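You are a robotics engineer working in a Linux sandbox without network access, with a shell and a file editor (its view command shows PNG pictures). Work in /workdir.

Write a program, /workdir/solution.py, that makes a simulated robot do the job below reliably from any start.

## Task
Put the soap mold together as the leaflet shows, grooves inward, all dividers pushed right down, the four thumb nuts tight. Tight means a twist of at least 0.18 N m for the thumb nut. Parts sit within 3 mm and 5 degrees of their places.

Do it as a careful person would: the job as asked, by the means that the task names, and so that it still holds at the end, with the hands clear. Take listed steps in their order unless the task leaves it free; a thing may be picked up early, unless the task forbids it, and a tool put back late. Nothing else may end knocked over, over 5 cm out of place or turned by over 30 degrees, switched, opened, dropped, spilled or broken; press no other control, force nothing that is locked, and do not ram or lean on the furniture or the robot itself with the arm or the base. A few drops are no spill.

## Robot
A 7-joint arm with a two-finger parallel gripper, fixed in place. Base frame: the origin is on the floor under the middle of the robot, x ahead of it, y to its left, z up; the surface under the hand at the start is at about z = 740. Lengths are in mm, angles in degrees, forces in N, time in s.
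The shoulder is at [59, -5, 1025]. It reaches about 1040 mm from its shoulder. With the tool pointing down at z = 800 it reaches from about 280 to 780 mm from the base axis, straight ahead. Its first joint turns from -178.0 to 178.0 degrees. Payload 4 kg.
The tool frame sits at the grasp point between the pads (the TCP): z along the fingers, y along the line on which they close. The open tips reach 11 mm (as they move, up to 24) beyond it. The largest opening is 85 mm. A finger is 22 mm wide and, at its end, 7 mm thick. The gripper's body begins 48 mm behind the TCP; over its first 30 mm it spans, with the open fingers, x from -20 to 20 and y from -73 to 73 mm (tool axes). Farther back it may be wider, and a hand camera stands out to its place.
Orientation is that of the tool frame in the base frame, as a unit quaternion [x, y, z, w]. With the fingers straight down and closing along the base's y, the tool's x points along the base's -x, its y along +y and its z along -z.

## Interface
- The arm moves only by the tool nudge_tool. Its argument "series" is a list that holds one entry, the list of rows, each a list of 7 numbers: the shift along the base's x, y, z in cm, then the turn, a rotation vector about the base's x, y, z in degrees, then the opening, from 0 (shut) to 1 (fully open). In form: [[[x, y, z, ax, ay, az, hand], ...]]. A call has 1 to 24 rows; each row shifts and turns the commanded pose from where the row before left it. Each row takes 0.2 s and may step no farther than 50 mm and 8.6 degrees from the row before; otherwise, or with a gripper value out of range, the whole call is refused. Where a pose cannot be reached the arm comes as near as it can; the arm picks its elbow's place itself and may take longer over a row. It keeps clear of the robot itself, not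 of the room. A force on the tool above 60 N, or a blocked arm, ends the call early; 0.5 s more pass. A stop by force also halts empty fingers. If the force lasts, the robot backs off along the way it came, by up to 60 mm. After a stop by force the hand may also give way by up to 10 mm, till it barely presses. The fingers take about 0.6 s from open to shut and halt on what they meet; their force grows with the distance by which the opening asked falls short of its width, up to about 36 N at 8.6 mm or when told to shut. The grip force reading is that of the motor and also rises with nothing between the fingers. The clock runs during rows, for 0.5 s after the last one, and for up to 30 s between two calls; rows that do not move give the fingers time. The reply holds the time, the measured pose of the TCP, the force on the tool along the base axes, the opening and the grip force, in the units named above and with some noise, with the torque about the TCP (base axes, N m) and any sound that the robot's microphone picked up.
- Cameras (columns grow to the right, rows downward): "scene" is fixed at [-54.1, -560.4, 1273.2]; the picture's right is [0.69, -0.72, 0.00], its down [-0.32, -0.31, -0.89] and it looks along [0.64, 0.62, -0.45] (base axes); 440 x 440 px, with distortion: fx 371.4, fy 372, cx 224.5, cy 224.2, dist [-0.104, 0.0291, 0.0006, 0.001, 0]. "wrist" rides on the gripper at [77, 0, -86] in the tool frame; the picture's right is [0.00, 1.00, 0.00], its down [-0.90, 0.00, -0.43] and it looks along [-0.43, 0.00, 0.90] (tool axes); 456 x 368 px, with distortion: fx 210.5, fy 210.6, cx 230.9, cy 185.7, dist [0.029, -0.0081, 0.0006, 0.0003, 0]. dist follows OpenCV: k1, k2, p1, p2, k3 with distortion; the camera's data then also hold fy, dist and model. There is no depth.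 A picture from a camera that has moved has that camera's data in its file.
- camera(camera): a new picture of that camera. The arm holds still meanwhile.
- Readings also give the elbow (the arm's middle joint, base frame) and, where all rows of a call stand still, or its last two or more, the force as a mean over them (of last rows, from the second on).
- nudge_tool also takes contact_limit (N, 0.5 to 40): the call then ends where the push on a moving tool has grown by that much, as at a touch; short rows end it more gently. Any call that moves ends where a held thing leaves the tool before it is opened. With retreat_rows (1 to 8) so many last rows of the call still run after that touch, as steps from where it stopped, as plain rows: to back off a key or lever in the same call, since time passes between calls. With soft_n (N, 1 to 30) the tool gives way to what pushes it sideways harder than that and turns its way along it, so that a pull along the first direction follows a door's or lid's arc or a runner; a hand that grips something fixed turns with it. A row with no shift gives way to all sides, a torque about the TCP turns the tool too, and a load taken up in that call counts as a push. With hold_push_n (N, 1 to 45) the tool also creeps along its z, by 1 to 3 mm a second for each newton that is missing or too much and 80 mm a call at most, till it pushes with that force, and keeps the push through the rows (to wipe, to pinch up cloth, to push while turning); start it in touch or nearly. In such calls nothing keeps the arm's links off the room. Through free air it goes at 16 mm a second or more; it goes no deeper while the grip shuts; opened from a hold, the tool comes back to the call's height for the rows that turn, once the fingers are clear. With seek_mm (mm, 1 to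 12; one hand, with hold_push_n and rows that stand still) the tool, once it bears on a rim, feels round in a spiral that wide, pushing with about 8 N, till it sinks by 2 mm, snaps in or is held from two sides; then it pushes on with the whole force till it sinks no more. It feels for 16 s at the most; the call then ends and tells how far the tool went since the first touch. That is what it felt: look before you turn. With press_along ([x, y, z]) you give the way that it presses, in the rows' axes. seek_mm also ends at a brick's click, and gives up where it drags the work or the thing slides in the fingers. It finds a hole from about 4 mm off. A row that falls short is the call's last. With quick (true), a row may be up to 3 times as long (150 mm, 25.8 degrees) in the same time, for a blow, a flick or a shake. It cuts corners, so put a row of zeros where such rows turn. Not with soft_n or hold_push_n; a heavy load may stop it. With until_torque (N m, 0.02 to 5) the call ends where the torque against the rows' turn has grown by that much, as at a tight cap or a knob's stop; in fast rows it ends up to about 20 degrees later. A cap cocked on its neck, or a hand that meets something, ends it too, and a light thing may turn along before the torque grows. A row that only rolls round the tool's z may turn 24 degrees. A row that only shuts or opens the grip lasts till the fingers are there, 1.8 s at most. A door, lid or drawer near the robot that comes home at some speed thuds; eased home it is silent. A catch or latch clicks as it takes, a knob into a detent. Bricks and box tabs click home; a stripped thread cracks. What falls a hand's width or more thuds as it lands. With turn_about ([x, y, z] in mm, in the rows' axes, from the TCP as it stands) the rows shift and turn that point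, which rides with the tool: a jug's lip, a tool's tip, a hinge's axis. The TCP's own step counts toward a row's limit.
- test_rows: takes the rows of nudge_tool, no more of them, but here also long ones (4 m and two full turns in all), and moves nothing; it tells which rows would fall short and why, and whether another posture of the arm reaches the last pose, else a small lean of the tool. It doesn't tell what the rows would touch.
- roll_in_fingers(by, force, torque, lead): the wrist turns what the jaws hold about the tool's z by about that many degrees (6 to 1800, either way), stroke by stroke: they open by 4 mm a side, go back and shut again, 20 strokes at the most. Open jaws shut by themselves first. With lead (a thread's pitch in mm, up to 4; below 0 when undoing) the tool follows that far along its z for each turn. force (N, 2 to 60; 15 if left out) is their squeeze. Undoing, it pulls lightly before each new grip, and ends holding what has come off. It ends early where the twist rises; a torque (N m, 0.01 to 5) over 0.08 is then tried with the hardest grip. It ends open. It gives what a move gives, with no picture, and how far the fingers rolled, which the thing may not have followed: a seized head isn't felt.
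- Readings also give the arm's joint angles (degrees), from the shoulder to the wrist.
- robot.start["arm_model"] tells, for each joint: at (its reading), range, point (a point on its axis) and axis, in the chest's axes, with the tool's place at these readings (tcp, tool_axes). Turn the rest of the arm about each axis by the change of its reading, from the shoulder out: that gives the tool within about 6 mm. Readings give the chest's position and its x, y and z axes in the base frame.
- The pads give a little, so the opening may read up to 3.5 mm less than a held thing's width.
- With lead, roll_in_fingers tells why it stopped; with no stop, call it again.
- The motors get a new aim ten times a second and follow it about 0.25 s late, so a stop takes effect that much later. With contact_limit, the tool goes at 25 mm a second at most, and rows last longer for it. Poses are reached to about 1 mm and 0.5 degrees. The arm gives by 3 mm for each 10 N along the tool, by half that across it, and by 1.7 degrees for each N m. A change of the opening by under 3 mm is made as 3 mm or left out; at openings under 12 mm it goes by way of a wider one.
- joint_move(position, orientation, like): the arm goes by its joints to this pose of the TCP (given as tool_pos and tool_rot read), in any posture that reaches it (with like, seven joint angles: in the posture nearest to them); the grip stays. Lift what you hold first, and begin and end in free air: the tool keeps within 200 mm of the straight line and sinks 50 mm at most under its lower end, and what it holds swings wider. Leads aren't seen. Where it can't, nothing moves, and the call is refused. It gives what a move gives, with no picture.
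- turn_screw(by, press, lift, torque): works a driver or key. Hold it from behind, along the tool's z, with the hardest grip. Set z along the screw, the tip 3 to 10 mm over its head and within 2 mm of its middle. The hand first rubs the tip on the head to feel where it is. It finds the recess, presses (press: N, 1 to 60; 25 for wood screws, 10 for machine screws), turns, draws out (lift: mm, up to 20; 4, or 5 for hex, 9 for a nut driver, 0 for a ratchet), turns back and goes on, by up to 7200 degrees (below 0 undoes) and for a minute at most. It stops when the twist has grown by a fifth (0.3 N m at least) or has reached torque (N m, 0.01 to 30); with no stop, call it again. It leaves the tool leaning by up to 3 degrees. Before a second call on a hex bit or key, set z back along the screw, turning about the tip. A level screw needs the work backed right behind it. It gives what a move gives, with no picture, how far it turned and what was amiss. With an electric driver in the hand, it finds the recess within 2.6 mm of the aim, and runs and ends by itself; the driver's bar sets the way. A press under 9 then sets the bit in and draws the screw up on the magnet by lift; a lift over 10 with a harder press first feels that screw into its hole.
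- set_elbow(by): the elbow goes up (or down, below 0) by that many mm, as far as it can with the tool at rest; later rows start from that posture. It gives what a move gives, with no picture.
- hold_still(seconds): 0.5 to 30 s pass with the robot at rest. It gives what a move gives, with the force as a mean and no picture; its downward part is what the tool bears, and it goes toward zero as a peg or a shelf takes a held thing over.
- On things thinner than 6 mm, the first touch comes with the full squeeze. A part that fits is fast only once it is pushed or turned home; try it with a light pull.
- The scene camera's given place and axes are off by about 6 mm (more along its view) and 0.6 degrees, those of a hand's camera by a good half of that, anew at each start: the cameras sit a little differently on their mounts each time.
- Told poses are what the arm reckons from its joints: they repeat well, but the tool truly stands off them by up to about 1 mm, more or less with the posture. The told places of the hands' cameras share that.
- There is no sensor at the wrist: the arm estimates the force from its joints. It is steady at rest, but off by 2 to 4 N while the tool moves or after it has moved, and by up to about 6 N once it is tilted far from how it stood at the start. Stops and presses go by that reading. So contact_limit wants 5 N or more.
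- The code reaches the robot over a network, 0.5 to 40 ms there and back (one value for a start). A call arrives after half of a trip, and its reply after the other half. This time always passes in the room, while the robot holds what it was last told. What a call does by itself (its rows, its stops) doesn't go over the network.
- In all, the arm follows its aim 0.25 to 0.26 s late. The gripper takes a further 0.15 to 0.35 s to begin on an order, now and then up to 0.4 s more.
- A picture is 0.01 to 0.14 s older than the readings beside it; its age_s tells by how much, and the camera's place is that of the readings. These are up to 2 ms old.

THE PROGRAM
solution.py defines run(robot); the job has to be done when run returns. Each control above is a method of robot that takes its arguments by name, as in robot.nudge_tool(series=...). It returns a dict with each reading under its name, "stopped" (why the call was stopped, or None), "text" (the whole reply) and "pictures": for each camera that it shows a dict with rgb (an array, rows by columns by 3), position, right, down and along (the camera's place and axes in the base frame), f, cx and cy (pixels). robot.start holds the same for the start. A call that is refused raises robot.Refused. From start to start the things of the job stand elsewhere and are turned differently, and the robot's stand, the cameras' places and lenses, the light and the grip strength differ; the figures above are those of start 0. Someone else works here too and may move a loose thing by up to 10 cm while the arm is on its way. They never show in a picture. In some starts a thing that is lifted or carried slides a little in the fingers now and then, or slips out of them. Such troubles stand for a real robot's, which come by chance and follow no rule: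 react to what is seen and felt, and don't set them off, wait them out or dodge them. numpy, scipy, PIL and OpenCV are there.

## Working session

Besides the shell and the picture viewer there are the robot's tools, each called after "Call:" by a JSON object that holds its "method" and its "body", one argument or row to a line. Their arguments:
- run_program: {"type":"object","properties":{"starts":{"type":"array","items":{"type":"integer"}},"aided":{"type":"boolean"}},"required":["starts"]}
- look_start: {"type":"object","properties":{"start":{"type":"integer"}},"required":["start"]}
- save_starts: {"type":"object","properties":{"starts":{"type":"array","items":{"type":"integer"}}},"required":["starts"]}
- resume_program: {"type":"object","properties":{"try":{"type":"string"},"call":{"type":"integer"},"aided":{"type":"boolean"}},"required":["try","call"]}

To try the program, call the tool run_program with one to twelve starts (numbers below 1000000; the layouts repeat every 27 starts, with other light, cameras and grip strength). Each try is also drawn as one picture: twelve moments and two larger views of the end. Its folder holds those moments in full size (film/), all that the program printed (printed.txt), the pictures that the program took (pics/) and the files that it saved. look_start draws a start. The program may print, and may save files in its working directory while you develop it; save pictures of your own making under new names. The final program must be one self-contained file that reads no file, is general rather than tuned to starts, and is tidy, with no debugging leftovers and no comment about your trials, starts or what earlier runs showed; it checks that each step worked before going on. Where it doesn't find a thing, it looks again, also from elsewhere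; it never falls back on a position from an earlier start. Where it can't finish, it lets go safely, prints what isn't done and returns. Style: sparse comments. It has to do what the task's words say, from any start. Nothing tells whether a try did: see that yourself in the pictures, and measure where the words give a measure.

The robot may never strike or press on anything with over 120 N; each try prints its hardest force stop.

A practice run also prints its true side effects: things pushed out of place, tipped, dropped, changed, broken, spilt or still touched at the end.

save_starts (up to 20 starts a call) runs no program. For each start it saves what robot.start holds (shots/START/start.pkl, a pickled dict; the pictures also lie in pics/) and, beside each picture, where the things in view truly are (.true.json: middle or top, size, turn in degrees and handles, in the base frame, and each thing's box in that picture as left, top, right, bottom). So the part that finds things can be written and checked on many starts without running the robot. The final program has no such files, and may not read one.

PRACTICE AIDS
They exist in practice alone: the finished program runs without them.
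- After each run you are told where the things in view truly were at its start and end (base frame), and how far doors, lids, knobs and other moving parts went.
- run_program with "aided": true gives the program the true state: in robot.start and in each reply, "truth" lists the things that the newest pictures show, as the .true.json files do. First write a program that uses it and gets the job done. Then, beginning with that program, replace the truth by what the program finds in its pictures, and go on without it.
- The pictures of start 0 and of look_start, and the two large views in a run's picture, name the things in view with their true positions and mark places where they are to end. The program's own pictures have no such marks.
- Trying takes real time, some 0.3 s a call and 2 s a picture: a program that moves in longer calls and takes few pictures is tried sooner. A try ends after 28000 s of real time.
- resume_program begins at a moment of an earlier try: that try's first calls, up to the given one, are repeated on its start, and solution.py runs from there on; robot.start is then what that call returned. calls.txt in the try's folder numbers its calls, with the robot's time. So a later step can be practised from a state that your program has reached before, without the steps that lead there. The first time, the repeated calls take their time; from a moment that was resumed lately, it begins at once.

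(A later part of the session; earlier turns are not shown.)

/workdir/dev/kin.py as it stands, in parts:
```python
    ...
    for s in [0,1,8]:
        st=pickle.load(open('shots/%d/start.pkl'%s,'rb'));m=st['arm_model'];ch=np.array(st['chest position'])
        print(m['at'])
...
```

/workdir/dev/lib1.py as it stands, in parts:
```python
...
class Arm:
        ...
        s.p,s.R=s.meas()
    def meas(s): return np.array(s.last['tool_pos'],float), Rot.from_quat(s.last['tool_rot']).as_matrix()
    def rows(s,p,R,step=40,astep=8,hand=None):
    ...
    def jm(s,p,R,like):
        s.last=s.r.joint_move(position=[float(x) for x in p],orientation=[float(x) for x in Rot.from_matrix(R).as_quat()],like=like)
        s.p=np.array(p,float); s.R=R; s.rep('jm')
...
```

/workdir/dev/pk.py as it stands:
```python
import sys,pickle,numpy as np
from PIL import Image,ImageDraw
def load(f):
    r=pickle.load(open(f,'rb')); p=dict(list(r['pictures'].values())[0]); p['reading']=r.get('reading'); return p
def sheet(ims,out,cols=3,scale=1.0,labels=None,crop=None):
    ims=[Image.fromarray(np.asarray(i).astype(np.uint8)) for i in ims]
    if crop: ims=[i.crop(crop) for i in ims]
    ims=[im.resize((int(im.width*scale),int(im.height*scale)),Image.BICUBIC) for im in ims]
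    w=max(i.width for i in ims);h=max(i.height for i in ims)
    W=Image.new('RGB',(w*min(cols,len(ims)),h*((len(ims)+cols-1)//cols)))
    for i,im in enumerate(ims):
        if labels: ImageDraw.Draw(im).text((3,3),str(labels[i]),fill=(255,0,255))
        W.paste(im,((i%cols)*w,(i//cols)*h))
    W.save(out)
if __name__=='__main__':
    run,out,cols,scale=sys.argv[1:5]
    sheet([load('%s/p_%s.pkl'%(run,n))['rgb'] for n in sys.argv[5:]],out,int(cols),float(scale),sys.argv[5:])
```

View /workdir/v/a.png

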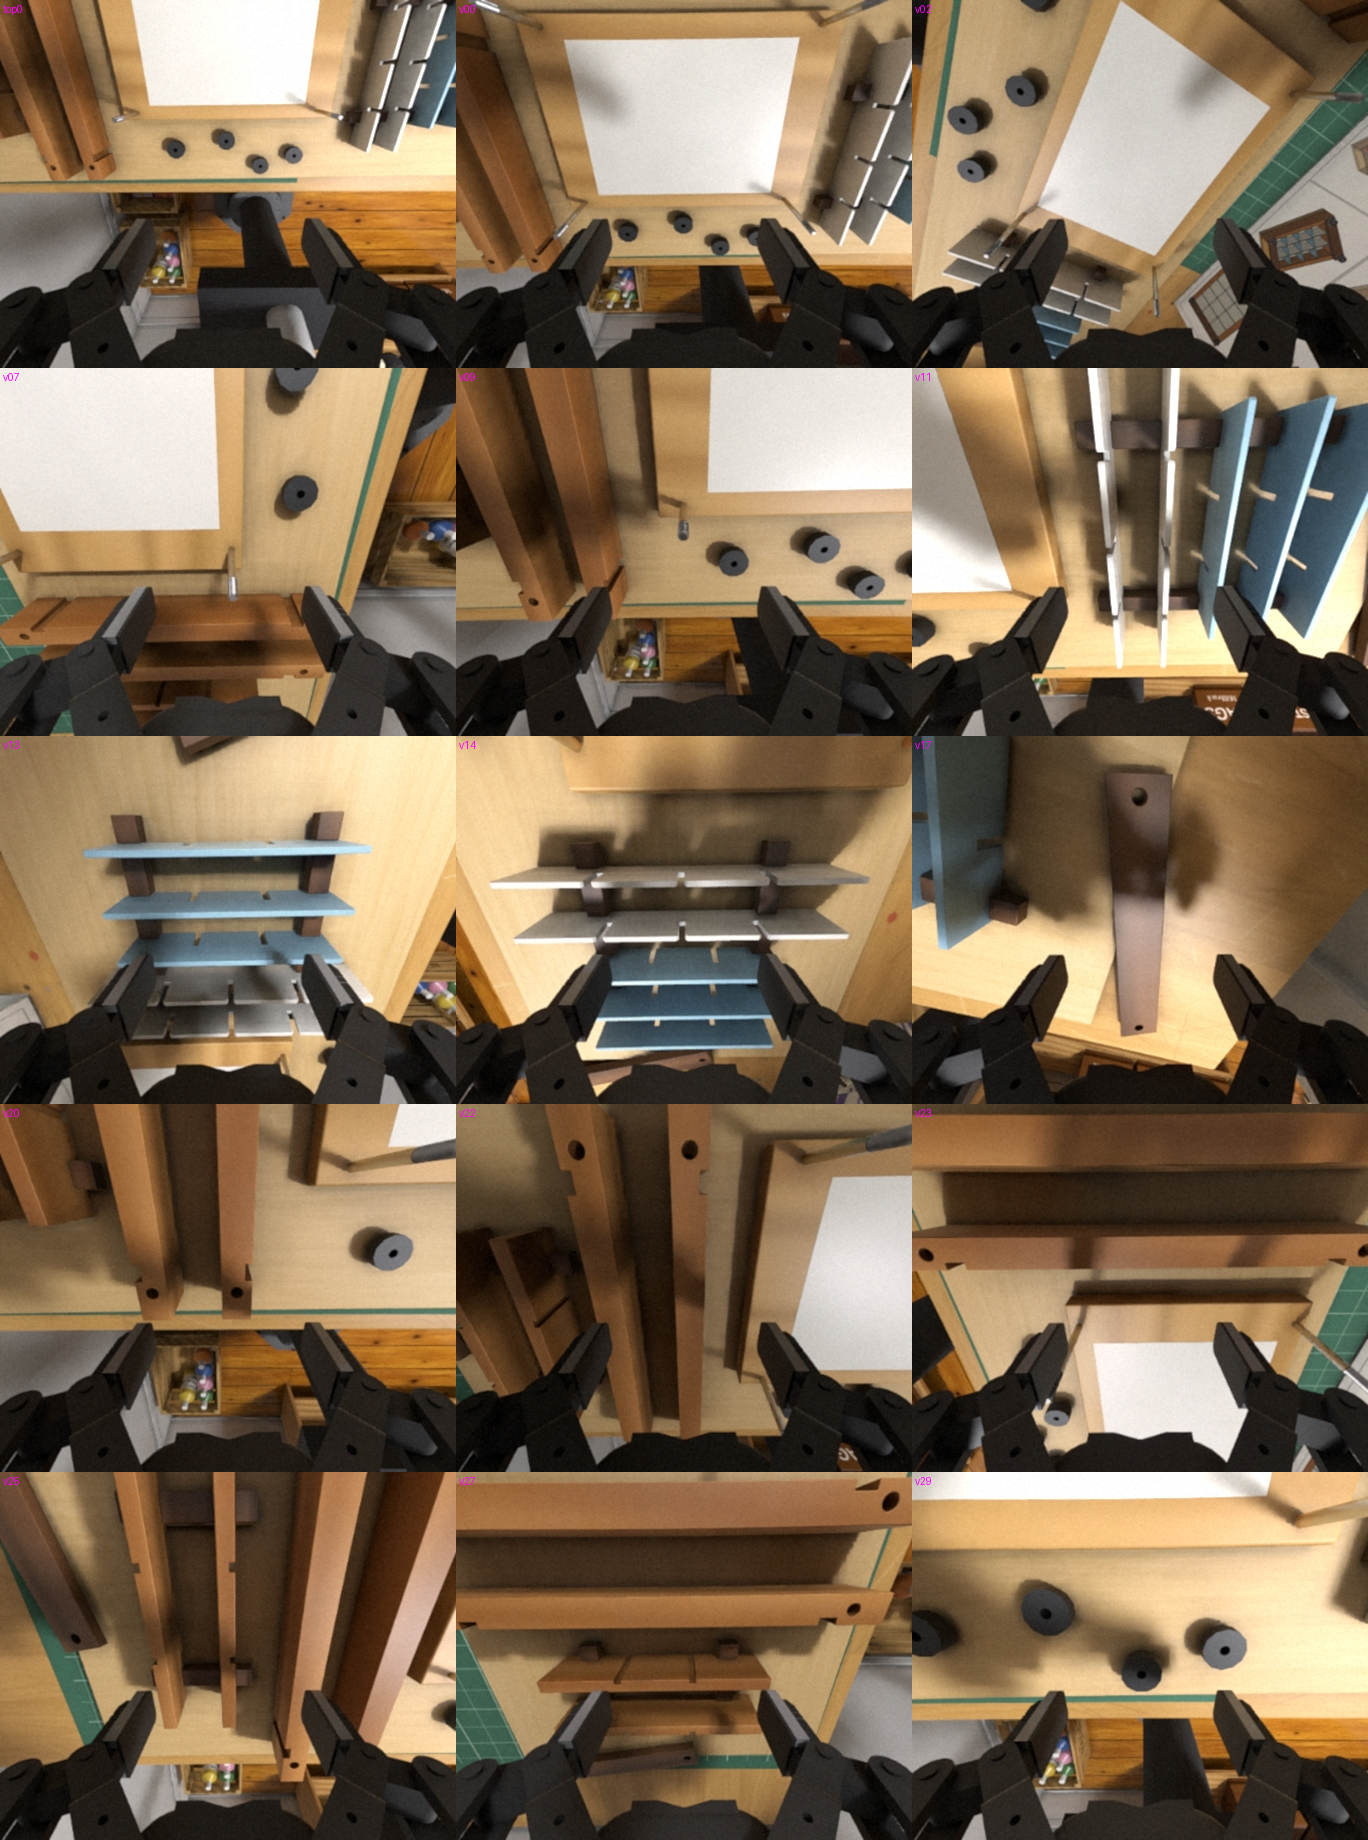

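View /workdir/v/b.png

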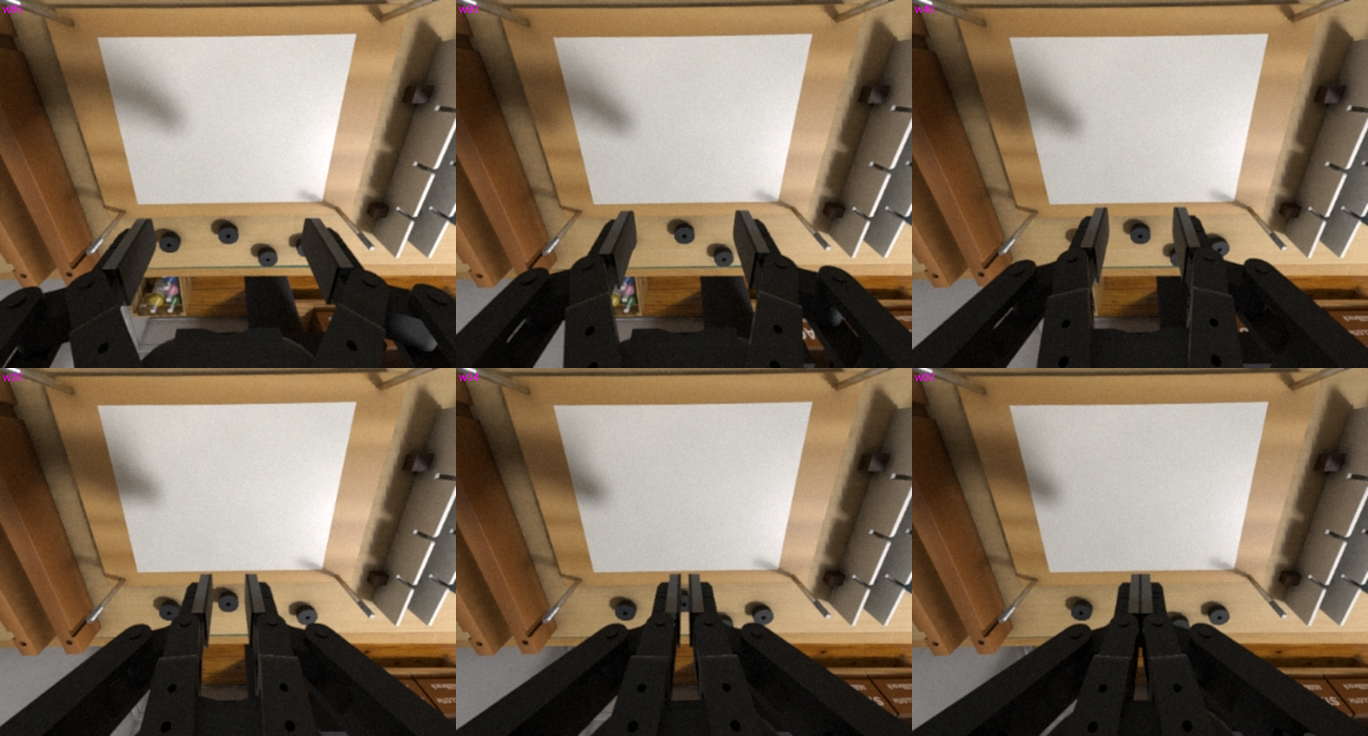

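```bash
cd /workdir; cat > dev/m0.py <<'EOF'
import sys; sys.path.insert(0,'dev')
import numpy as np, cv2, pickle, glob
from scipy.spatial.transform import Rotation as Rot
from scipy.optimize import least_squares
from scipy.ndimage import map_coordinates
from pk import load, sheet
np.set_printoptions(precision=3,suppress=True,linewidth=200)
def Rz(a): return Rot.from_euler('z',a,degrees=True).as_matrix()
def cam(v,dx):
    R=np.array([v['right'],v['down'],v['along']]).T; U,_,Vt=np.linalg.svd(R); R=U@Vt
    return R@Rot.from_rotvec(np.radians(dx[3:])).as_matrix(), v['position']+R@dx[:3]
def proj(v,P,dx):
    R,p=cam(v,dx); c=(P-p)@R; x=c[...,0]/c[...,2]; y=c[...,1]/c[...,2]
    k1,k2,p1,p2,k3=v['dist']; r=x*x+y*y; g=1+r*(k1+r*(k2+r*k3))
    return np.stack([v['f']*(x*g+2*p1*x*y+p2*(r+2*x*x))+v['cx'], v['fy']*(y*g+p1*(r+2*y*y)+2*p2*x*y)+v['cy']],-1)
def meas(v,uv,n,rng):
    s=np.arange(-rng,rng+.01,.25); t=np.stack([-n[:,1],n[:,0]],1); img=v['rgb'].astype(np.float32)
    pr=0
    for o in(-1,0,1):
        q=uv[:,None]+n[:,None]*s[None,:,None]+o*t[:,None]
        pr=pr+np.stack([map_coordinates(img[...,c],[q[...,1],q[...,0]],order=1) for c in range(3)],-1)/3
    from scipy.ndimage import gaussian_filter1d
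    g=np.linalg.norm(gaussian_filter1d(pr,3,axis=1,order=1,mode='nearest'),axis=2)*4
    i=np.clip(g.argmax(1),1,len(s)-2);k=np.arange(len(i));a,b,c=g[k,i-1],g[k,i],g[k,i+1]
    return s[i]+.25*np.clip(.5*(a-c)/np.minimum(a-2*b+c,-1e-6),-1,1),b
def rect(L,W,n=25):
    u=np.linspace(-.47,.47,n);P=[];T=[]
    for sg in(-1,1):
        P+=[[x*L,sg*W/2,0] for x in u];T+=[[1,0,0]]*n
        P+=[[sg*L/2,x*W,0] for x in u];T+=[[0,1,0]]*n
    return np.array(P),np.array(T,float)
def ok(uv): return (uv[:,0]>6)&(uv[:,0]<450)&(uv[:,1]>6)&(uv[:,1]<208)
if __name__=='__main__':
    run='runs/006_start0'
    names=['top0']+['v%02d'%i for i in range(10)]+['w85','v29','v23','v18','v19']
    V=[load('%s/p_%s.pkl'%(run,n)) for n in names]
    x=np.array([652,142,761,-89,220,164,0,0,0,0,0,0.])
    def model(x):
        P,T=rect(x[4],x[5]);R=Rz(x[3]);return P@R.T+x[:3],T@R.T
    for rng in[12,8,4,3,2]:
        P,T=model(x);obs=[]
        for v in V:
            uv=proj(v,P,x[6:]);d=proj(v,P+T*.1,x[6:])-uv;d/=np.linalg.norm(d,axis=1)[:,None];n=np.stack([d[:,1],-d[:,0]],1)
            m=ok(uv);s,g=meas(v,uv,n,rng);m&=g>12
            obs.append((m,n[m],(uv+n*s[:,None])[m]))
        def res(x,sep=False):
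            P,T=model(x);r=[((proj(v,P[m],x[6:])-q)*n).sum(1) for v,(m,n,q) in zip(V,obs)]
            return r if sep else np.concatenate(r)
        x=least_squares(res,x,loss='cauchy',f_scale=max(.3,rng/6)).x
        print(x,np.median(abs(res(x))))
    for n,r,v in zip(names,res(x,True),V):
        def r1(y,v=v,o=obs[names.index(n)]):
            z=x.copy();z[:4]+=y;P,T=model(z);return np.r_[((proj(v,P[o[0]],x[6:])-o[2])*o[1]).sum(1),y*.05]
        f=least_squares(r1,np.zeros(4),loss='cauchy',f_scale=.3)
        print(n,len(r),round(np.median(abs(r)),3),f.x,round(np.median(abs(f.fun)),3))
    np.save('dev/x0.npy',x)
    for s in range(8):
        st=pickle.load(open('shots/%d/start.pkl'%s,'rb'));v=st['pictures']['wrist'];R=Rot.from_quat(st['tool_rot']).as_matrix()
        print(s,R.T@(v['position']-st['tool_pos']),R.T@v['right'],R.T@v['along'],v['f'],v['fy'],v['cx'],v['cy'],v['dist'],v['rgb'].shape)
    for v in V[:8]:
        st=v['reading'];R=Rot.from_quat(st['tool_rot']).as_matrix();print(R.T@(v['position']-st['tool_pos']),R.T@v['right'],R.T@v['along'],v['age_s'])
EOF
python3 dev/m0.py
```

```text
[651.456 142.962 818.093 -89.307 220.411 164.443   0.747  23.677 -48.331  -0.233   0.443   0.235] 0.1339017502832583
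[651.442 142.974 819.803 -89.289 220.412 164.416   0.626  24.428 -49.865  -0.228   0.475   0.225] 0.1419113780022608
[651.451 142.976 816.73  -89.288 220.404 164.423   0.63   23.086 -47.088  -0.234   0.475   0.221] 0.1379811774194057
[651.459 142.976 814.62  -89.289 220.399 164.432   0.635  22.166 -45.181  -0.237   0.474   0.219] 0.13299104604702094
[651.477 142.977 810.91  -89.288 220.388 164.46    0.649  20.549 -41.825  -0.244   0.472   0.215] 0.12539934671740957
top0 58 0.118 [ 0.193 -0.153  0.346  0.01 ] 0.04
v00 100 0.221 [-0.339 -0.223 -0.492  0.037] 0.061
v01 67 0.092 [0.152 0.023 0.084 0.068] 0.041
v02 65 0.076 [-0.106 -0.094  0.239 -0.023] 0.043
v03 55 0.17 [0.193 0.22  0.11  0.068] 0.05
v04 54 0.222 [ 0.374 -0.073  0.193  0.022] 0.054
v05 66 0.098 [-0.008  0.074  0.245 -0.039] 0.051
v06 70 0.101 [ 0.082  0.124  0.162 -0.008] 0.058
v07 40 0.103 [ 0.017 -0.16   0.25  -0.055] 0.048
v08 38 0.095 [ 0.029  0.22   0.433 -0.024] 0.047
v09 29 0.224 [ 0.084 -0.28  -0.015 -0.1  ] 0.052
w85 100 0.168 [-0.262  0.006  0.142 -0.002] 0.066
v29 19 0.294 [-0.118 -0.151  0.055  0.031] 0.047
v23 0 nan [0. 0. 0. 0.] 0.0
v18 29 0.142 [0.172 0.099 0.001 0.047] 0.06
v19 43 0.125 [ 0.032 -0.185 -0.427  0.014] 0.045
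0 [ 77.4   0.4 -84.7] [0.    1.    0.001] [-0.432 -0.001  0.902] 210.5 210.6 230.9 185.7 [ 0.029 -0.008  0.001  0.     0.   ] (368, 456, 3)
1 [ 76.9  -1.  -84.8] [0.    1.    0.001] [-0.43  -0.001  0.903] 210.5 210.6 230.9 185.7 [ 0.029 -0.008  0.001  0.     0.   ] (368, 456, 3)
2 [ 78.2   0.1 -84.2] [ 0.     1.    -0.001] [-0.431  0.001  0.902] 210.5 210.6 230.9 185.7 [ 0.029 -0.008  0.001  0.     0.   ] (368, 456, 3)
3 [ 76.67    0.87  -84.745] [-0.001  1.    -0.   ] [-0.432 -0.     0.902] 210.5 210.6 230.9 185.7 [ 0.029 -0.008  0.001  0.     0.   ] (368, 456, 3)
4 [ 76.    0.4 -85. ] [ 0.001  1.    -0.   ] [-0.431  0.001  0.902] 210.5 210.6 230.9 185.7 [ 0.029 -0.008  0.001  0.     0.   ] (368, 456, 3)
5 [ 76.23    0.453 -84.753] [-0.001  1.    -0.   ] [-0.43  -0.     0.903] 210.5 210.6 230.9 185.7 [ 0.029 -0.008  0.001  0.     0.   ] (368, 456, 3)
6 [ 77.3  -0.3 -84.7] [-0.001  1.    -0.001] [-0.429  0.     0.903] 210.5 210.6 230.9 185.7 [ 0.029 -0.008  0.001  0.     0.   ] (368, 456, 3)
7 [ 77.601  -0.514 -84.799] [-0.001  1.    -0.002] [-0.429  0.001  0.903] 210.5 210.6 230.9 185.7 [ 0.029 -0.008  0.001  0.     0.   ] (368, 456, 3)
[ 76.301  -0.378 -84.701] [-0.  1. -0.] [-0.429  0.     0.903] 0.035
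[ 76.064  -0.479 -84.506] [-0.     1.    -0.001] [-0.428  0.001  0.904] 0.045
[ 77.245  -0.7   -84.922] [ 0.001  1.    -0.   ] [-0.429  0.001  0.903] 0.035
[ 77.442  -0.156 -84.935] [-0.     1.    -0.001] [-0.431  0.001  0.903] 0.025
[ 77.679  -0.679 -84.708] [ 0.002  1.    -0.003] [-0.431  0.003  0.903] 0.017
[ 76.242   0.264 -84.825] [0.    1.    0.002] [-0.43  -0.002  0.903] 0.036
[ 76.512   0.77  -84.892] [0.    1.    0.001] [-0.43  -0.     0.903] 0.027
[ 76.03   -0.117 -84.86 ] [-0.     1.     0.001] [-0.429 -0.001  0.903] 0.016
numpy/_core/fromnumeric.py:3860: RuntimeWarning: Mean of empty slice.
  return _methods._mean(a, axis=axis, dtype=dtype,
numpy/_core/_methods.py:144: RuntimeWarning: invalid value encountered in scalar divide
  ret = ret.dtype.type(ret / rcount)
```

```bash
cd /workdir; cat > dev/m1.py <<'EOF'
from m0 import *
V=[load(f) for f in sorted(glob.glob('runs/006_start0/p_*.pkl'))]+[load(f) for f in []]
Rt=np.array([Rot.from_quat(v['reading']['tool_rot']).as_matrix() for v in V]);pt=np.array([v['reading']['tool_pos'] for v in V])
C=[cam(v,np.zeros(6)) for v in V];Rc=np.array([c[0] for c in C]);pc=np.array([c[1] for c in C])
X0=Rot.from_matrix(Rt.transpose(0,2,1)@Rc).mean().as_matrix();print(X0)
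def rr(x): return np.degrees(Rot.from_matrix(Rc@(Rot.from_rotvec(np.radians(x[:3])).as_matrix()@Rt@X0@Rot.from_rotvec(np.radians(x[3:])).as_matrix()).transpose(0,2,1)).as_rotvec())
f=least_squares(lambda x:np.r_[rr(x).ravel(),x*.01],np.zeros(6));print(f.x,rr(np.zeros(6)).std(0),rr(f.x).std(0))
R2=Rc@X0.T
A=np.concatenate([R2,np.tile(np.eye(3),(len(V),1,1))],2).reshape(-1,6);b=(pc-pt).ravel()
x=np.linalg.lstsq(np.r_[A,np.eye(6)[5:]*.1],np.r_[b,0],rcond=None)[0];print(x);r=(b-A@x).reshape(-1,3);print(r.std(0));print(r[-7:])
EOF
cd dev; sed -i 's#^from m0#import os; os.chdir("/workdir")\nfrom m0#' m1.py; python3 m1.py
```

```text
[[-0.    -0.903 -0.429]
 [ 1.    -0.     0.   ]
 [-0.    -0.429  0.903]]
[-0.021 -0.094 -0.579 -0.057  0.233 -0.531] [0.046 0.052 0.045] [0.03  0.042 0.045]
[ 76.69    0.006 -84.79   -0.471   0.505   0.037]
[0.156 0.135 0.188]
[[-0.008  0.071  0.079]
 [-0.124 -0.07  -0.013]
 [-0.124 -0.064 -0.013]
 [-0.124 -0.064 -0.013]
 [-0.136 -0.064 -0.003]
 [-0.124 -0.064 -0.113]
 [-0.124 -0.064 -0.013]]
```

```bash
cd /workdir; cat > dev/m2.py <<'EOF'
import os; os.chdir("/workdir")
from m0 import *
x=np.load('dev/x0.npy'); dx=x[6:].copy(); up=np.array([0,.429,-.903]); dx[:3]+=up*(761.3-x[2]); print(dx)
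def ortho(n,c,yaw,z,L,W,res=0.125):
    v=load('runs/006_start0/p_%s.pkl'%n)
    u,w=np.meshgrid(np.arange(L[0],L[1],res),np.arange(W[1],W[0],-res))
    P=np.stack([u,w,0*u],-1)@Rz(yaw).T+[*c,z];uv=proj(v,P,dx).astype(np.float32)
    im=cv2.remap(v['rgb'],uv[...,0],uv[...,1],cv2.INTER_CUBIC).astype(float)
    im=np.clip(im*230/np.percentile(im,99),0,255).astype(np.uint8)
    for a in range(int(np.ceil(L[0]/5)*5),int(L[1]),5):
        i=int((a-L[0])/res);cv2.line(im,(i,0),(i,12),(0,255,255));
        if a%10==0: cv2.putText(im,str(a),(i-10,24),0,.35,(0,255,255))
    for a in range(int(np.ceil(W[0]/5)*5),int(W[1]),5):
        i=int((W[1]-a)/res);cv2.line(im,(0,i),(12,i),(0,255,255));cv2.putText(im,str(a),(14,i+3),0,.35,(0,255,255))
    return im
if __name__=='__main__':
  y=.71
  ims=[ortho('v22',(614,342.5),y,794,(100,155),(-16,16)),ortho('v22',(613.3,397.5),y,794,(100,155),(-16,16)),ortho('v20',(614,342.5),y,794,(-155,-100),(-16,16)),
  ortho('v25',(612.6,452.5),y,794,(0,55),(-16,16)),ortho('v26',(612,497.5),y,794,(0,55),(-16,16)),ortho('v27',(612.6,452.5),y,794,(-45,10),(-16,16)),
  ortho('v11',(619,-57.5),y,794,(20,75),(-16,16)),ortho('v14',(619,-57.5),y,794,(-27,28),(-16,16)),ortho('v14',(619,-57.5),y,794,(20,75),(-16,16)),
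  ortho('v09',x[:2],x[3],761,(-155,-100),(-108,-76)),ortho('v09',x[:2],x[3],837,(-155,-100),(-108,-76)),ortho('v29',(475,88),0,764,(-27,28),(-16,16)),
  ortho('v17',(556,-312),20,757,(55,110),(-16,16)),ortho('v08',x[:2],x[3],761,(100,155),(-108,-76)),ortho('v08',x[:2],x[3],837,(100,155),(-108,-76))]
  sheet(ims,'v/a.png',3)
EOF
python3 dev/m2.py
```

```text
[ 0.649 -0.733  2.973 -0.244  0.472  0.215]
```

View /workdir/v/a.png

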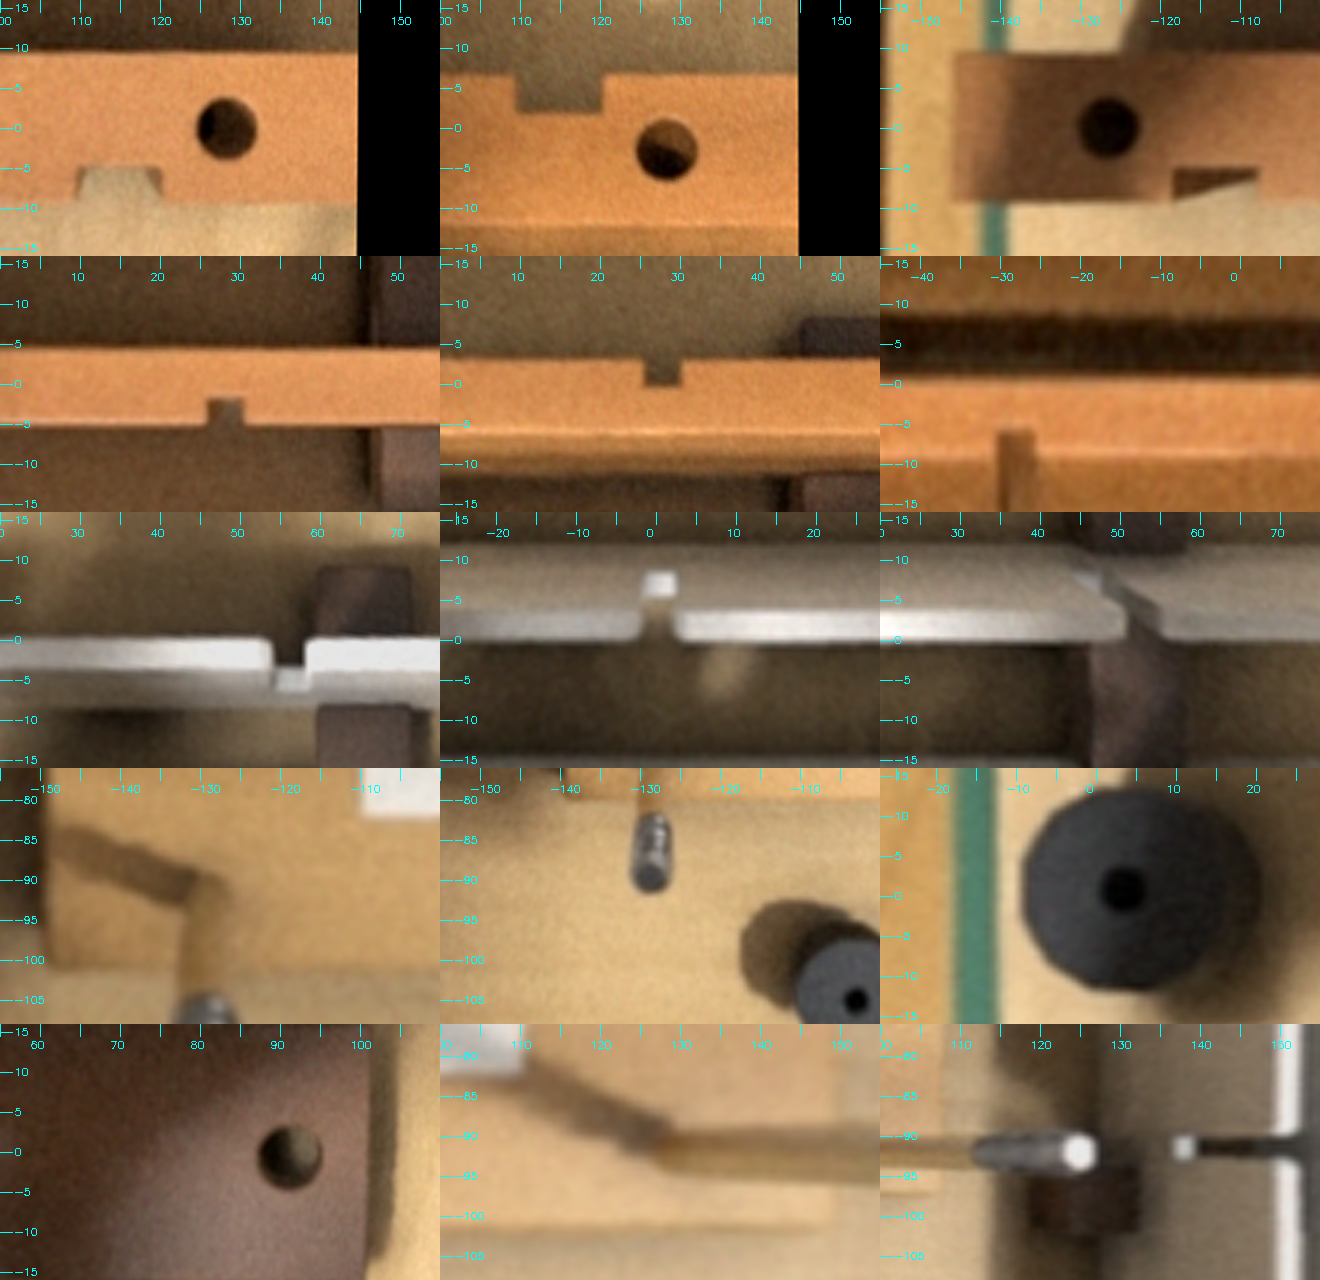

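```bash
cd /workdir; mkdir -p src; cat > src/00_head.py <<'EOF'
"""Assembles the soap mold: sides, ends, long dividers, cross dividers, battens, thumb nuts.

Parts are found with the wrist camera by fitting their edge models. Lengths are in mm, angles in
degrees, poses are 4 x 4 matrices in the base frame.
"""
import cv2
import numpy as np
from scipy.ndimage import gaussian_filter1d
from scipy.spatial.transform import Rotation

X, Y, Z = np.eye(3)


def turn(vector):
    return Rotation.from_rotvec(np.asarray(vector, float), degrees=True).as_matrix()


def rotvec(R):
    return Rotation.from_matrix(R[:3, :3]).as_rotvec(degrees=True)


def pose(p=(0, 0, 0), R=np.eye(3)):
    T = np.eye(4)
    T[:3, :3], T[:3, 3] = R, p
    return T


def flat(x, y, z, yaw=0.0):
    return pose((x, y, z), turn(Z * yaw))


def inv(T):
    return pose(-T[:3, :3].T @ T[:3, 3], T[:3, :3].T)


def apply(T, points):
    return np.asarray(points, float) @ T[:3, :3].T + T[:3, 3]


def shifted(T, by):
    return pose(T[:3, 3] + by, T[:3, :3])


def heading(v):
    return float(np.degrees(np.arctan2(v[1], v[0])))


def yaw_of(T):
    return heading(T[:3, 0])


def tilt_of(T):
    return float(np.degrees(np.arccos(np.clip(T[2, 2], -1, 1))))


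def wrap(angle):
    return (angle + 180) % 360 - 180


def norm(v):
    return float(np.linalg.norm(v))


def unit(v):
    return v / np.maximum(np.linalg.norm(v, axis=-1, keepdims=True), 1e-9)

EOF
cat > src/10_shapes.py <<'EOF'

# ---------------------------------------------------------------- shapes
# A part's origin is the middle of its underside; x runs along it and its grooves face +y.

BASE_H, WALL_H, BATTEN_H, NUT_H = 18.0, 45.0, 10.0, 15.0
STUD_X, STUD_Y, STUD_TOP = 130.0, 92.0, 88.0
END_X, LONG_Y, CROSS_X = 115.0, 27.5, 55.5
NUT_R = 13.8
STUDS = [(sx * STUD_X, sy * STUD_Y) for sx in (-1, 1) for sy in (-1, 1)]


class Shape:
    """Points on a part's edges with their directions, and boxes that stand for its bulk."""

    def __init__(self, name, length, width, height):
        self.name, self.length, self.width, self.height = name, length, width, height
        self.points, self.tangents = np.zeros((0, 3)), np.zeros((0, 3))
        self.tags, self.boxes, self.barrels = np.zeros(0, 'U6'), [], []

    def add(self, points, tangents, tag):
        self.points = np.vstack([self.points, points])
        self.tangents = np.vstack([self.tangents, tangents])
        self.tags = np.append(self.tags, [tag] * len(points))

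    def line(self, a, b, tag):
        a, b = np.array(a, float), np.array(b, float)
        size = norm(b - a)
        count = max(2, int(size / 2 if size < 12 else 3 + size / 5))
        margin = min(1.5, 0.35 * size) / size
        self.add(a + np.linspace(margin, 1 - margin, count)[:, None] * (b - a),
                 np.tile((b - a) / size, (count, 1)), tag)

    def loop(self, corners, z, tag):
        for a, b in zip(corners, corners[1:] + corners[:1]):
            self.line((*a, z), (*b, z), tag)

    def circle(self, x, y, z, radius, count, tag):
        a = np.arange(count) * 2 * np.pi / count
        self.add(np.c_[x + radius * np.cos(a), y + radius * np.sin(a), 0 * a + z],
                 np.c_[-np.sin(a), np.cos(a), 0 * a], tag)

    def prism(self, corners, height):
        self.loop(corners, height, 'top')
        self.loop(corners, 0.0, 'foot')
        for c in corners:
            self.line((*c, 0), (*c, height), 'post')

    def box(self, x0, x1, y0, y1, z0, z1):
        self.boxes.append(np.array([[x0, y0, z0], [x1, y1, z1]], float))


def rectangle(length, width):
    x, y = length / 2, width / 2
    return [(-x, -y), (x, -y), (x, y), (-x, y)]


def spans(length, gaps, gap):
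    cuts = [-length / 2] + [g + s * gap / 2 for g in gaps for s in (-1, 1)] + [length / 2]
    return list(zip(cuts[::2], cuts[1::2]))


def grooved_board(name, length, width, at, groove, depth, hole=0.0, hole_at=STUD_X):
    s, y = Shape(name, length, width, WALL_H), width / 2
    corners = rectangle(length, width)[:3]
    for g in (at, -at):
        corners += [(g + groove / 2, y), (g + groove / 2, y - depth),
                    (g - groove / 2, y - depth), (g - groove / 2, y)]
    s.prism(corners + [(-length / 2, y)], WALL_H)
    s.box(-length / 2, length / 2, -y, y - depth, 0, WALL_H)
    for a, b in spans(length, (-at, at), groove):
        s.box(a, b, -y, y, 0, WALL_H)
    for x in (-hole_at, hole_at) if hole else ():
        s.circle(x, 0, WALL_H, hole / 2, 16, 'hole')
    return s


def divider(name, length, slots, upward, slot=4.6, width=4.0):
    s, y, half = Shape(name, length, width, WALL_H), width / 2, WALL_H / 2
    cut, whole = (WALL_H, 0.0) if upward else (0.0, WALL_H)
    s.loop(rectangle(length, width), whole, 'foot' if upward else 'top')
    s.box(-length / 2, length / 2, -y, y, min(whole, half), max(whole, half))
    for a, b in spans(length, slots, slot):
        corners = [(a, -y), (b, -y), (b, y), (a, y)]
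        s.loop(corners, cut, 'top' if upward else 'foot')
        s.box(a, b, -y, y, 0, WALL_H)
        for c in corners:
            s.line((*c, cut), (*c, whole if abs(c[0]) == length / 2 else half), 'post')
    return s


def batten_shape(hole=8.0, hole_at=STUD_Y, length=204.0, width=34.0):
    s = Shape('batten', length, width, BATTEN_H)
    s.prism(rectangle(length, width), BATTEN_H)
    s.box(-length / 2, length / 2, -width / 2, width / 2, 0, BATTEN_H)
    for x in (-hole_at, hole_at):
        s.circle(x, 0, BATTEN_H, hole / 2, 16, 'hole')
    return s


def base_shape(liner=(220.4, 164.4), liner_z=BASE_H + 0.2, stud_x=STUD_X, stud_y=STUD_Y, top=STUD_TOP):
    s = Shape('base', 300.0, 204.0, BASE_H)
    s.prism(rectangle(300.0, 204.0), BASE_H)
    s.box(-150, 150, -102, 102, 0, BASE_H)
    s.loop(rectangle(*liner), liner_z, 'liner')
    s.barrels = [(sx * stud_x, sy * stud_y, 3.0, top - 24, top - 3) for sx in (-1, 1) for sy in (-1, 1)]
    return s


def nut_shape(radius=NUT_R, hole=6.0):
    s = Shape('nut', 2 * radius, 2 * radius, NUT_H)
    for z in (0.0, NUT_H):
        s.circle(0, 0, z, radius, 36, 'rim')
        s.circle(0, 0, z, hole / 2, 12, 'hole')
    s.barrels = [(0, 0, radius, 2, NUT_H - 2)]
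    for a in np.radians([15, 30, 45, 60, 75]):
        x, y = radius * np.cos(a), radius * np.sin(a)
        s.box(-x, x, -y, y, 0, NUT_H)
    return s


BASE = base_shape()
SIDE = grooved_board('side', 300.0, 20.0, END_X, 11.0, 5.0, hole=8.0)
END = grooved_board('end', 173.0, 10.0, LONG_Y, 5.0, 3.5)
LONG = divider('long divider', 226.0, (-CROSS_X, 0, CROSS_X), True)
CROSS = divider('cross divider', 162.0, (-LONG_Y, LONG_Y), False)
BATTEN = batten_shape()
NUT = nut_shape()

EOF
cat > dev/m3.py <<'EOF'
import os; os.chdir("/workdir")
from m0 import *
exec(open('src/00_head.py').read()+open('src/10_shapes.py').read())
run='runs/006_start0'
VV={os.path.basename(f)[2:-4]:load(f) for f in sorted(glob.glob(run+'/p_*.pkl'))}
x=np.load('dev/x0.npy'); dx=x[6:].copy(); up=np.array([0,.429,-.903]); dx[:3]+=up*(767.2-x[2]); print(dx)
def hidden(eye,P,items):
    h=np.zeros(len(P),bool)
    for s,T in items:
        Ti=inv(T);e=apply(Ti,eye);d=apply(Ti,P)-e;d[abs(d)<1e-9]=1e-9
        for b in s.boxes:
            t0=(b[0]+.1-e)/d;t1=(b[1]-.1-e)/d
            a=np.minimum(t0,t1).max(1);c=np.maximum(t0,t1).min(1)
            h|=(a<c)&(a<1)&(c>0)
    return h
def pts(s,T,eye):
    P,Tn,tags=[s.points],[s.tangents],list(s.tags);e=apply(inv(T),eye)
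    for x,y,r,z0,z1 in s.barrels:
        d=unit(np.array([x-e[0],y-e[1],0]));n=np.cross(d,Z)
        for sg in(-1,1):
            P.append(np.array([[x,y,z] for z in np.linspace(z0,z1,8)])+sg*r*n);Tn.append(np.tile(Z,(8,1)));tags+=['barrel']*8
    return apply(T,np.vstack(P)),np.vstack(Tn)@T[:3,:3].T,np.array(tags)
W=[(BASE,flat(651.48,142.98,749,-89.29)),(SIDE,flat(614,342.5,749,180.7)),(SIDE,flat(613.3,397.5,749,.7)),(END,flat(612.6,452.5,749,180.7)),(END,flat(612,497.5,749,.7)),
 (LONG,flat(619,-57.5,749,.7)),(LONG,flat(619.5,-95.5,749,.7)),(CROSS,flat(620,-133.5,749,.7)),(CROSS,flat(620.5,-171.5,749,.7)),(CROSS,flat(621,-209.5,749,.7)),
 (NUT,flat(475,88,749)),(NUT,flat(517,144,749)),(BATTEN,pose([556,-312,747],Rz(20)@turn([-8,0,0])))]
def fitdims(k,make,d0,names,tags=None):
    s,T0=W[k];V=[VV[n] for n in names];d0=np.array(d0,float);nd=len(d0);cnt=len(make(*d0).points)
    y=np.zeros(6+nd+3*len(V))
    def model(y,j):
        T=pose(T0[:3,3]+y[:3]+y[6+nd+3*j:9+nd+3*j],turn(y[3:6])@T0[:3,:3]);return T
    for rng in[6,4,2.5,2,1.5]:
        s=make(*(d0+y[6:6+nd]));obs=[]
        # linearise shape in dims
        for j,v in enumerate(V):
            T=model(y,j);eye=cam(v,dx)[1];P,Tn,tg=pts(s,T,eye)
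            Pl=apply(inv(T),P);J=[]
            for i in range(nd):
                d=d0+y[6:6+nd];d[i]+=1e-4;P2=pts(make(*d),T,eye)[0];J.append((apply(inv(T),P2)-Pl)/1e-4 if len(P2)==len(P) else 0*Pl)
            uv=proj(v,P,dx);d=unit(proj(v,P+Tn*.1,dx)-uv);n=np.stack([d[:,1],-d[:,0]],1)
            m=(uv[:,0]>6)&(uv[:,0]<450)&(uv[:,1]>6)&((uv[:,1]<208)|((uv[:,1]<300)&(abs(uv[:,0]-230)<65)))&((P-eye)@v['along']>20)&~hidden(eye,P,[(s,T)]+W[:k]+W[k+1:])
            D=uv[:,None]-uv[None];dn=abs((D*n[:,None]).sum(2));dt=abs((D*d[:,None]).sum(2))
            m&=~((dn>.3)&(dn<3)&(dt<5)&(abs(d@d.T)>.95)&m[None]&(tg[:,None]!='hole')&(tg[:,None]!='rim')).any(1)
            if tags: m&=np.isin(tg,tags)
            sh,g=meas(v,uv,n,rng);m&=(g>6)&(abs(sh)<rng-.3)
            obs.append((Pl[m],np.array(J)[:,m],n[m],(uv+n*sh[:,None])[m],tg[m]))
        y0=y[6:6+nd].copy()
        def res(y):
            r=[((proj(v,apply(model(y,j),o[0]+np.tensordot(y[6:6+nd]-y0,o[1],1)),dx)-o[3])*o[2]).sum(1) for j,(v,o) in enumerate(zip(V,obs))]
            return np.concatenate(r+[y[6+nd:]*.5,y[3:6]*.01,y[6:6+nd]*.01])
        f=least_squares(res,y,loss='cauchy',f_scale=max(.25,rng/8));y=f.x
    tg=np.concatenate([o[4] for o in obs]);r=f.fun[:len(tg)]
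    print(s.name,T0[:3,3]+y[:3],y[3:6],'dims',d0+y[6:6+nd],{str(t):(int((tg==t).sum()),round(float(np.median(abs(r[tg==t]))),2)) for t in set(tg)})
vs=lambda *a:['v%02d'%i for i in a]
fitdims(0,lambda a,b,z,sx,sy:base_shape((a,b),z,sx,sy),[220.4,164.4,18.2,130,92],vs(*range(10))+['top0','w85'])
for k in(1,2): fitdims(k,lambda *a:grooved_board('side',*a),[300,20.01,115,11.01,5.01,8,130],vs(19,20,21,22,23,24,27))
for k in(3,4): fitdims(k,lambda *a:grooved_board('end',*a),[173,10.01,27.5,5.01,3.5],vs(19,24,25,26,27))
for k in(5,6): fitdims(k,lambda L,c,sl,w:divider('l',L,(-c,0,c),True,sl,w),[226,55.5,4.6,4.01],vs(10,11,12,13,14,15))
for k in(7,8,9): fitdims(k,lambda L,c,sl,w:divider('c',L,(-c,c),False,sl,w),[162,27.5,4.6,4.01],vs(10,11,12,13,14,15))
for k in(10,11): fitdims(k,nut_shape,[13.8,6],vs(7,8,9,28,29,30))
fitdims(12,batten_shape,[8,92,204,34],vs(16,17))
EOF
python3 dev/m3.py
```

```text
[ 0.649  1.798 -2.355 -0.244  0.472  0.215]
base [651.7   142.822 747.256] [ 0.013 -0.1    0.016] dims [221.343 165.107  19.271 129.834  92.72 ] {'post': (1, 0.24), 'barrel': (239, 0.27), 'liner': (1534, 0.07), 'top': (1449, 0.2)}
side [614.034 342.71  749.85 ] [0.265 0.033 0.001] dims [298.672  19.432 115.143  11.111   4.649   7.686 129.087] {'foot': (155, 0.13), 'hole': (102, 0.15), 'post': (63, 0.08), 'top': (550, 0.12)}
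side [613.518 397.705 746.426] [0.33  0.054 0.024] dims [303.724  20.275 116.654  11.439   5.142   7.964 130.903] {'foot': (236, 0.15), 'hole': (80, 0.12), 'post': (76, 0.15), 'top': (505, 0.13)}
end [611.77  452.    744.658] [ 0.267 -0.091  0.026] dims [178.343  10.23   28.921   5.202   3.57 ] {'foot': (108, 0.17), 'post': (128, 0.18), 'top': (390, 0.16)}
end [612.05  497.752 749.179] [0.834 0.029 0.018] dims [171.453   9.906  27.897   4.954   3.559] {'foot': (67, 0.14), 'post': (48, 0.14), 'top': (350, 0.16)}
l [618.596 -57.57  745.759] [-0.013 -0.033 -0.029] dims [228.849  56.781   4.646   4.121] {'foot': (136, 0.11), 'post': (209, 0.23), 'top': (404, 0.1)}
l [619.122 -96.356 746.064] [ 0.083 -0.065 -0.007] dims [229.249  56.699   4.49    4.174] {'foot': (188, 0.1), 'post': (223, 0.15), 'top': (494, 0.1)}
c [ 619.366 -135.156  745.963] [ 0.149 -0.04   0.011] dims [163.807  28.639   5.574   4.042] {'foot': (171, 0.11), 'post': (142, 0.11), 'top': (256, 0.08)}
c [ 619.273 -174.215  745.626] [ 0.177 -0.034  0.015] dims [164.368  28.58    5.709   4.126] {'foot': (94, 0.12), 'post': (105, 0.09), 'top': (295, 0.08)}
c [ 620.848 -209.525  748.825] [ 0.158 -0.022  0.036] dims [159.771  28.018   5.934   3.919] {'foot': (142, 0.12), 'post': (119, 0.12), 'top': (202, 0.12)}
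nut [469.113  88.852 738.744] [ 0.298  3.929 17.816] dims [14.325  6.142] {'barrel': (28, 0.2), 'rim': (219, 0.24), 'hole': (48, 0.13)}
nut [514.912 146.659 745.062] [ 4.391  1.799 11.583] dims [13.76   6.016] {'barrel': (16, 0.09), 'rim': (229, 0.22), 'hole': (48, 0.16)}
batten [ 556.312 -309.419  744.787] [15.427  5.47  -1.012] dims [  8.244  90.734 201.452  35.777] {'foot': (39, 0.37), 'hole': (64, 0.32), 'post': (10, 0.61), 'top': (149, 0.16)}
```

```bash
cd /workdir; python3 -c "
import sys; sys.path.insert(0,'dev')
from pk import *
L=lambda n:load('runs/006_start0/p_%s.pkl'%n)['rgb']
g=lambda a:255*(a/255.)**.7
sheet([g(L('v11')[20:220,150:456]),g(L('v17')[0:200,0:306]),g(L('v14')[60:260,20:326]),g(L('v15')[60:260,20:326]),g(L('v27')[80:280,60:366]),g(L('v09')[60:260,120:426])],'v/a.png',2,2.4)
"
```

```text
(no output)
```

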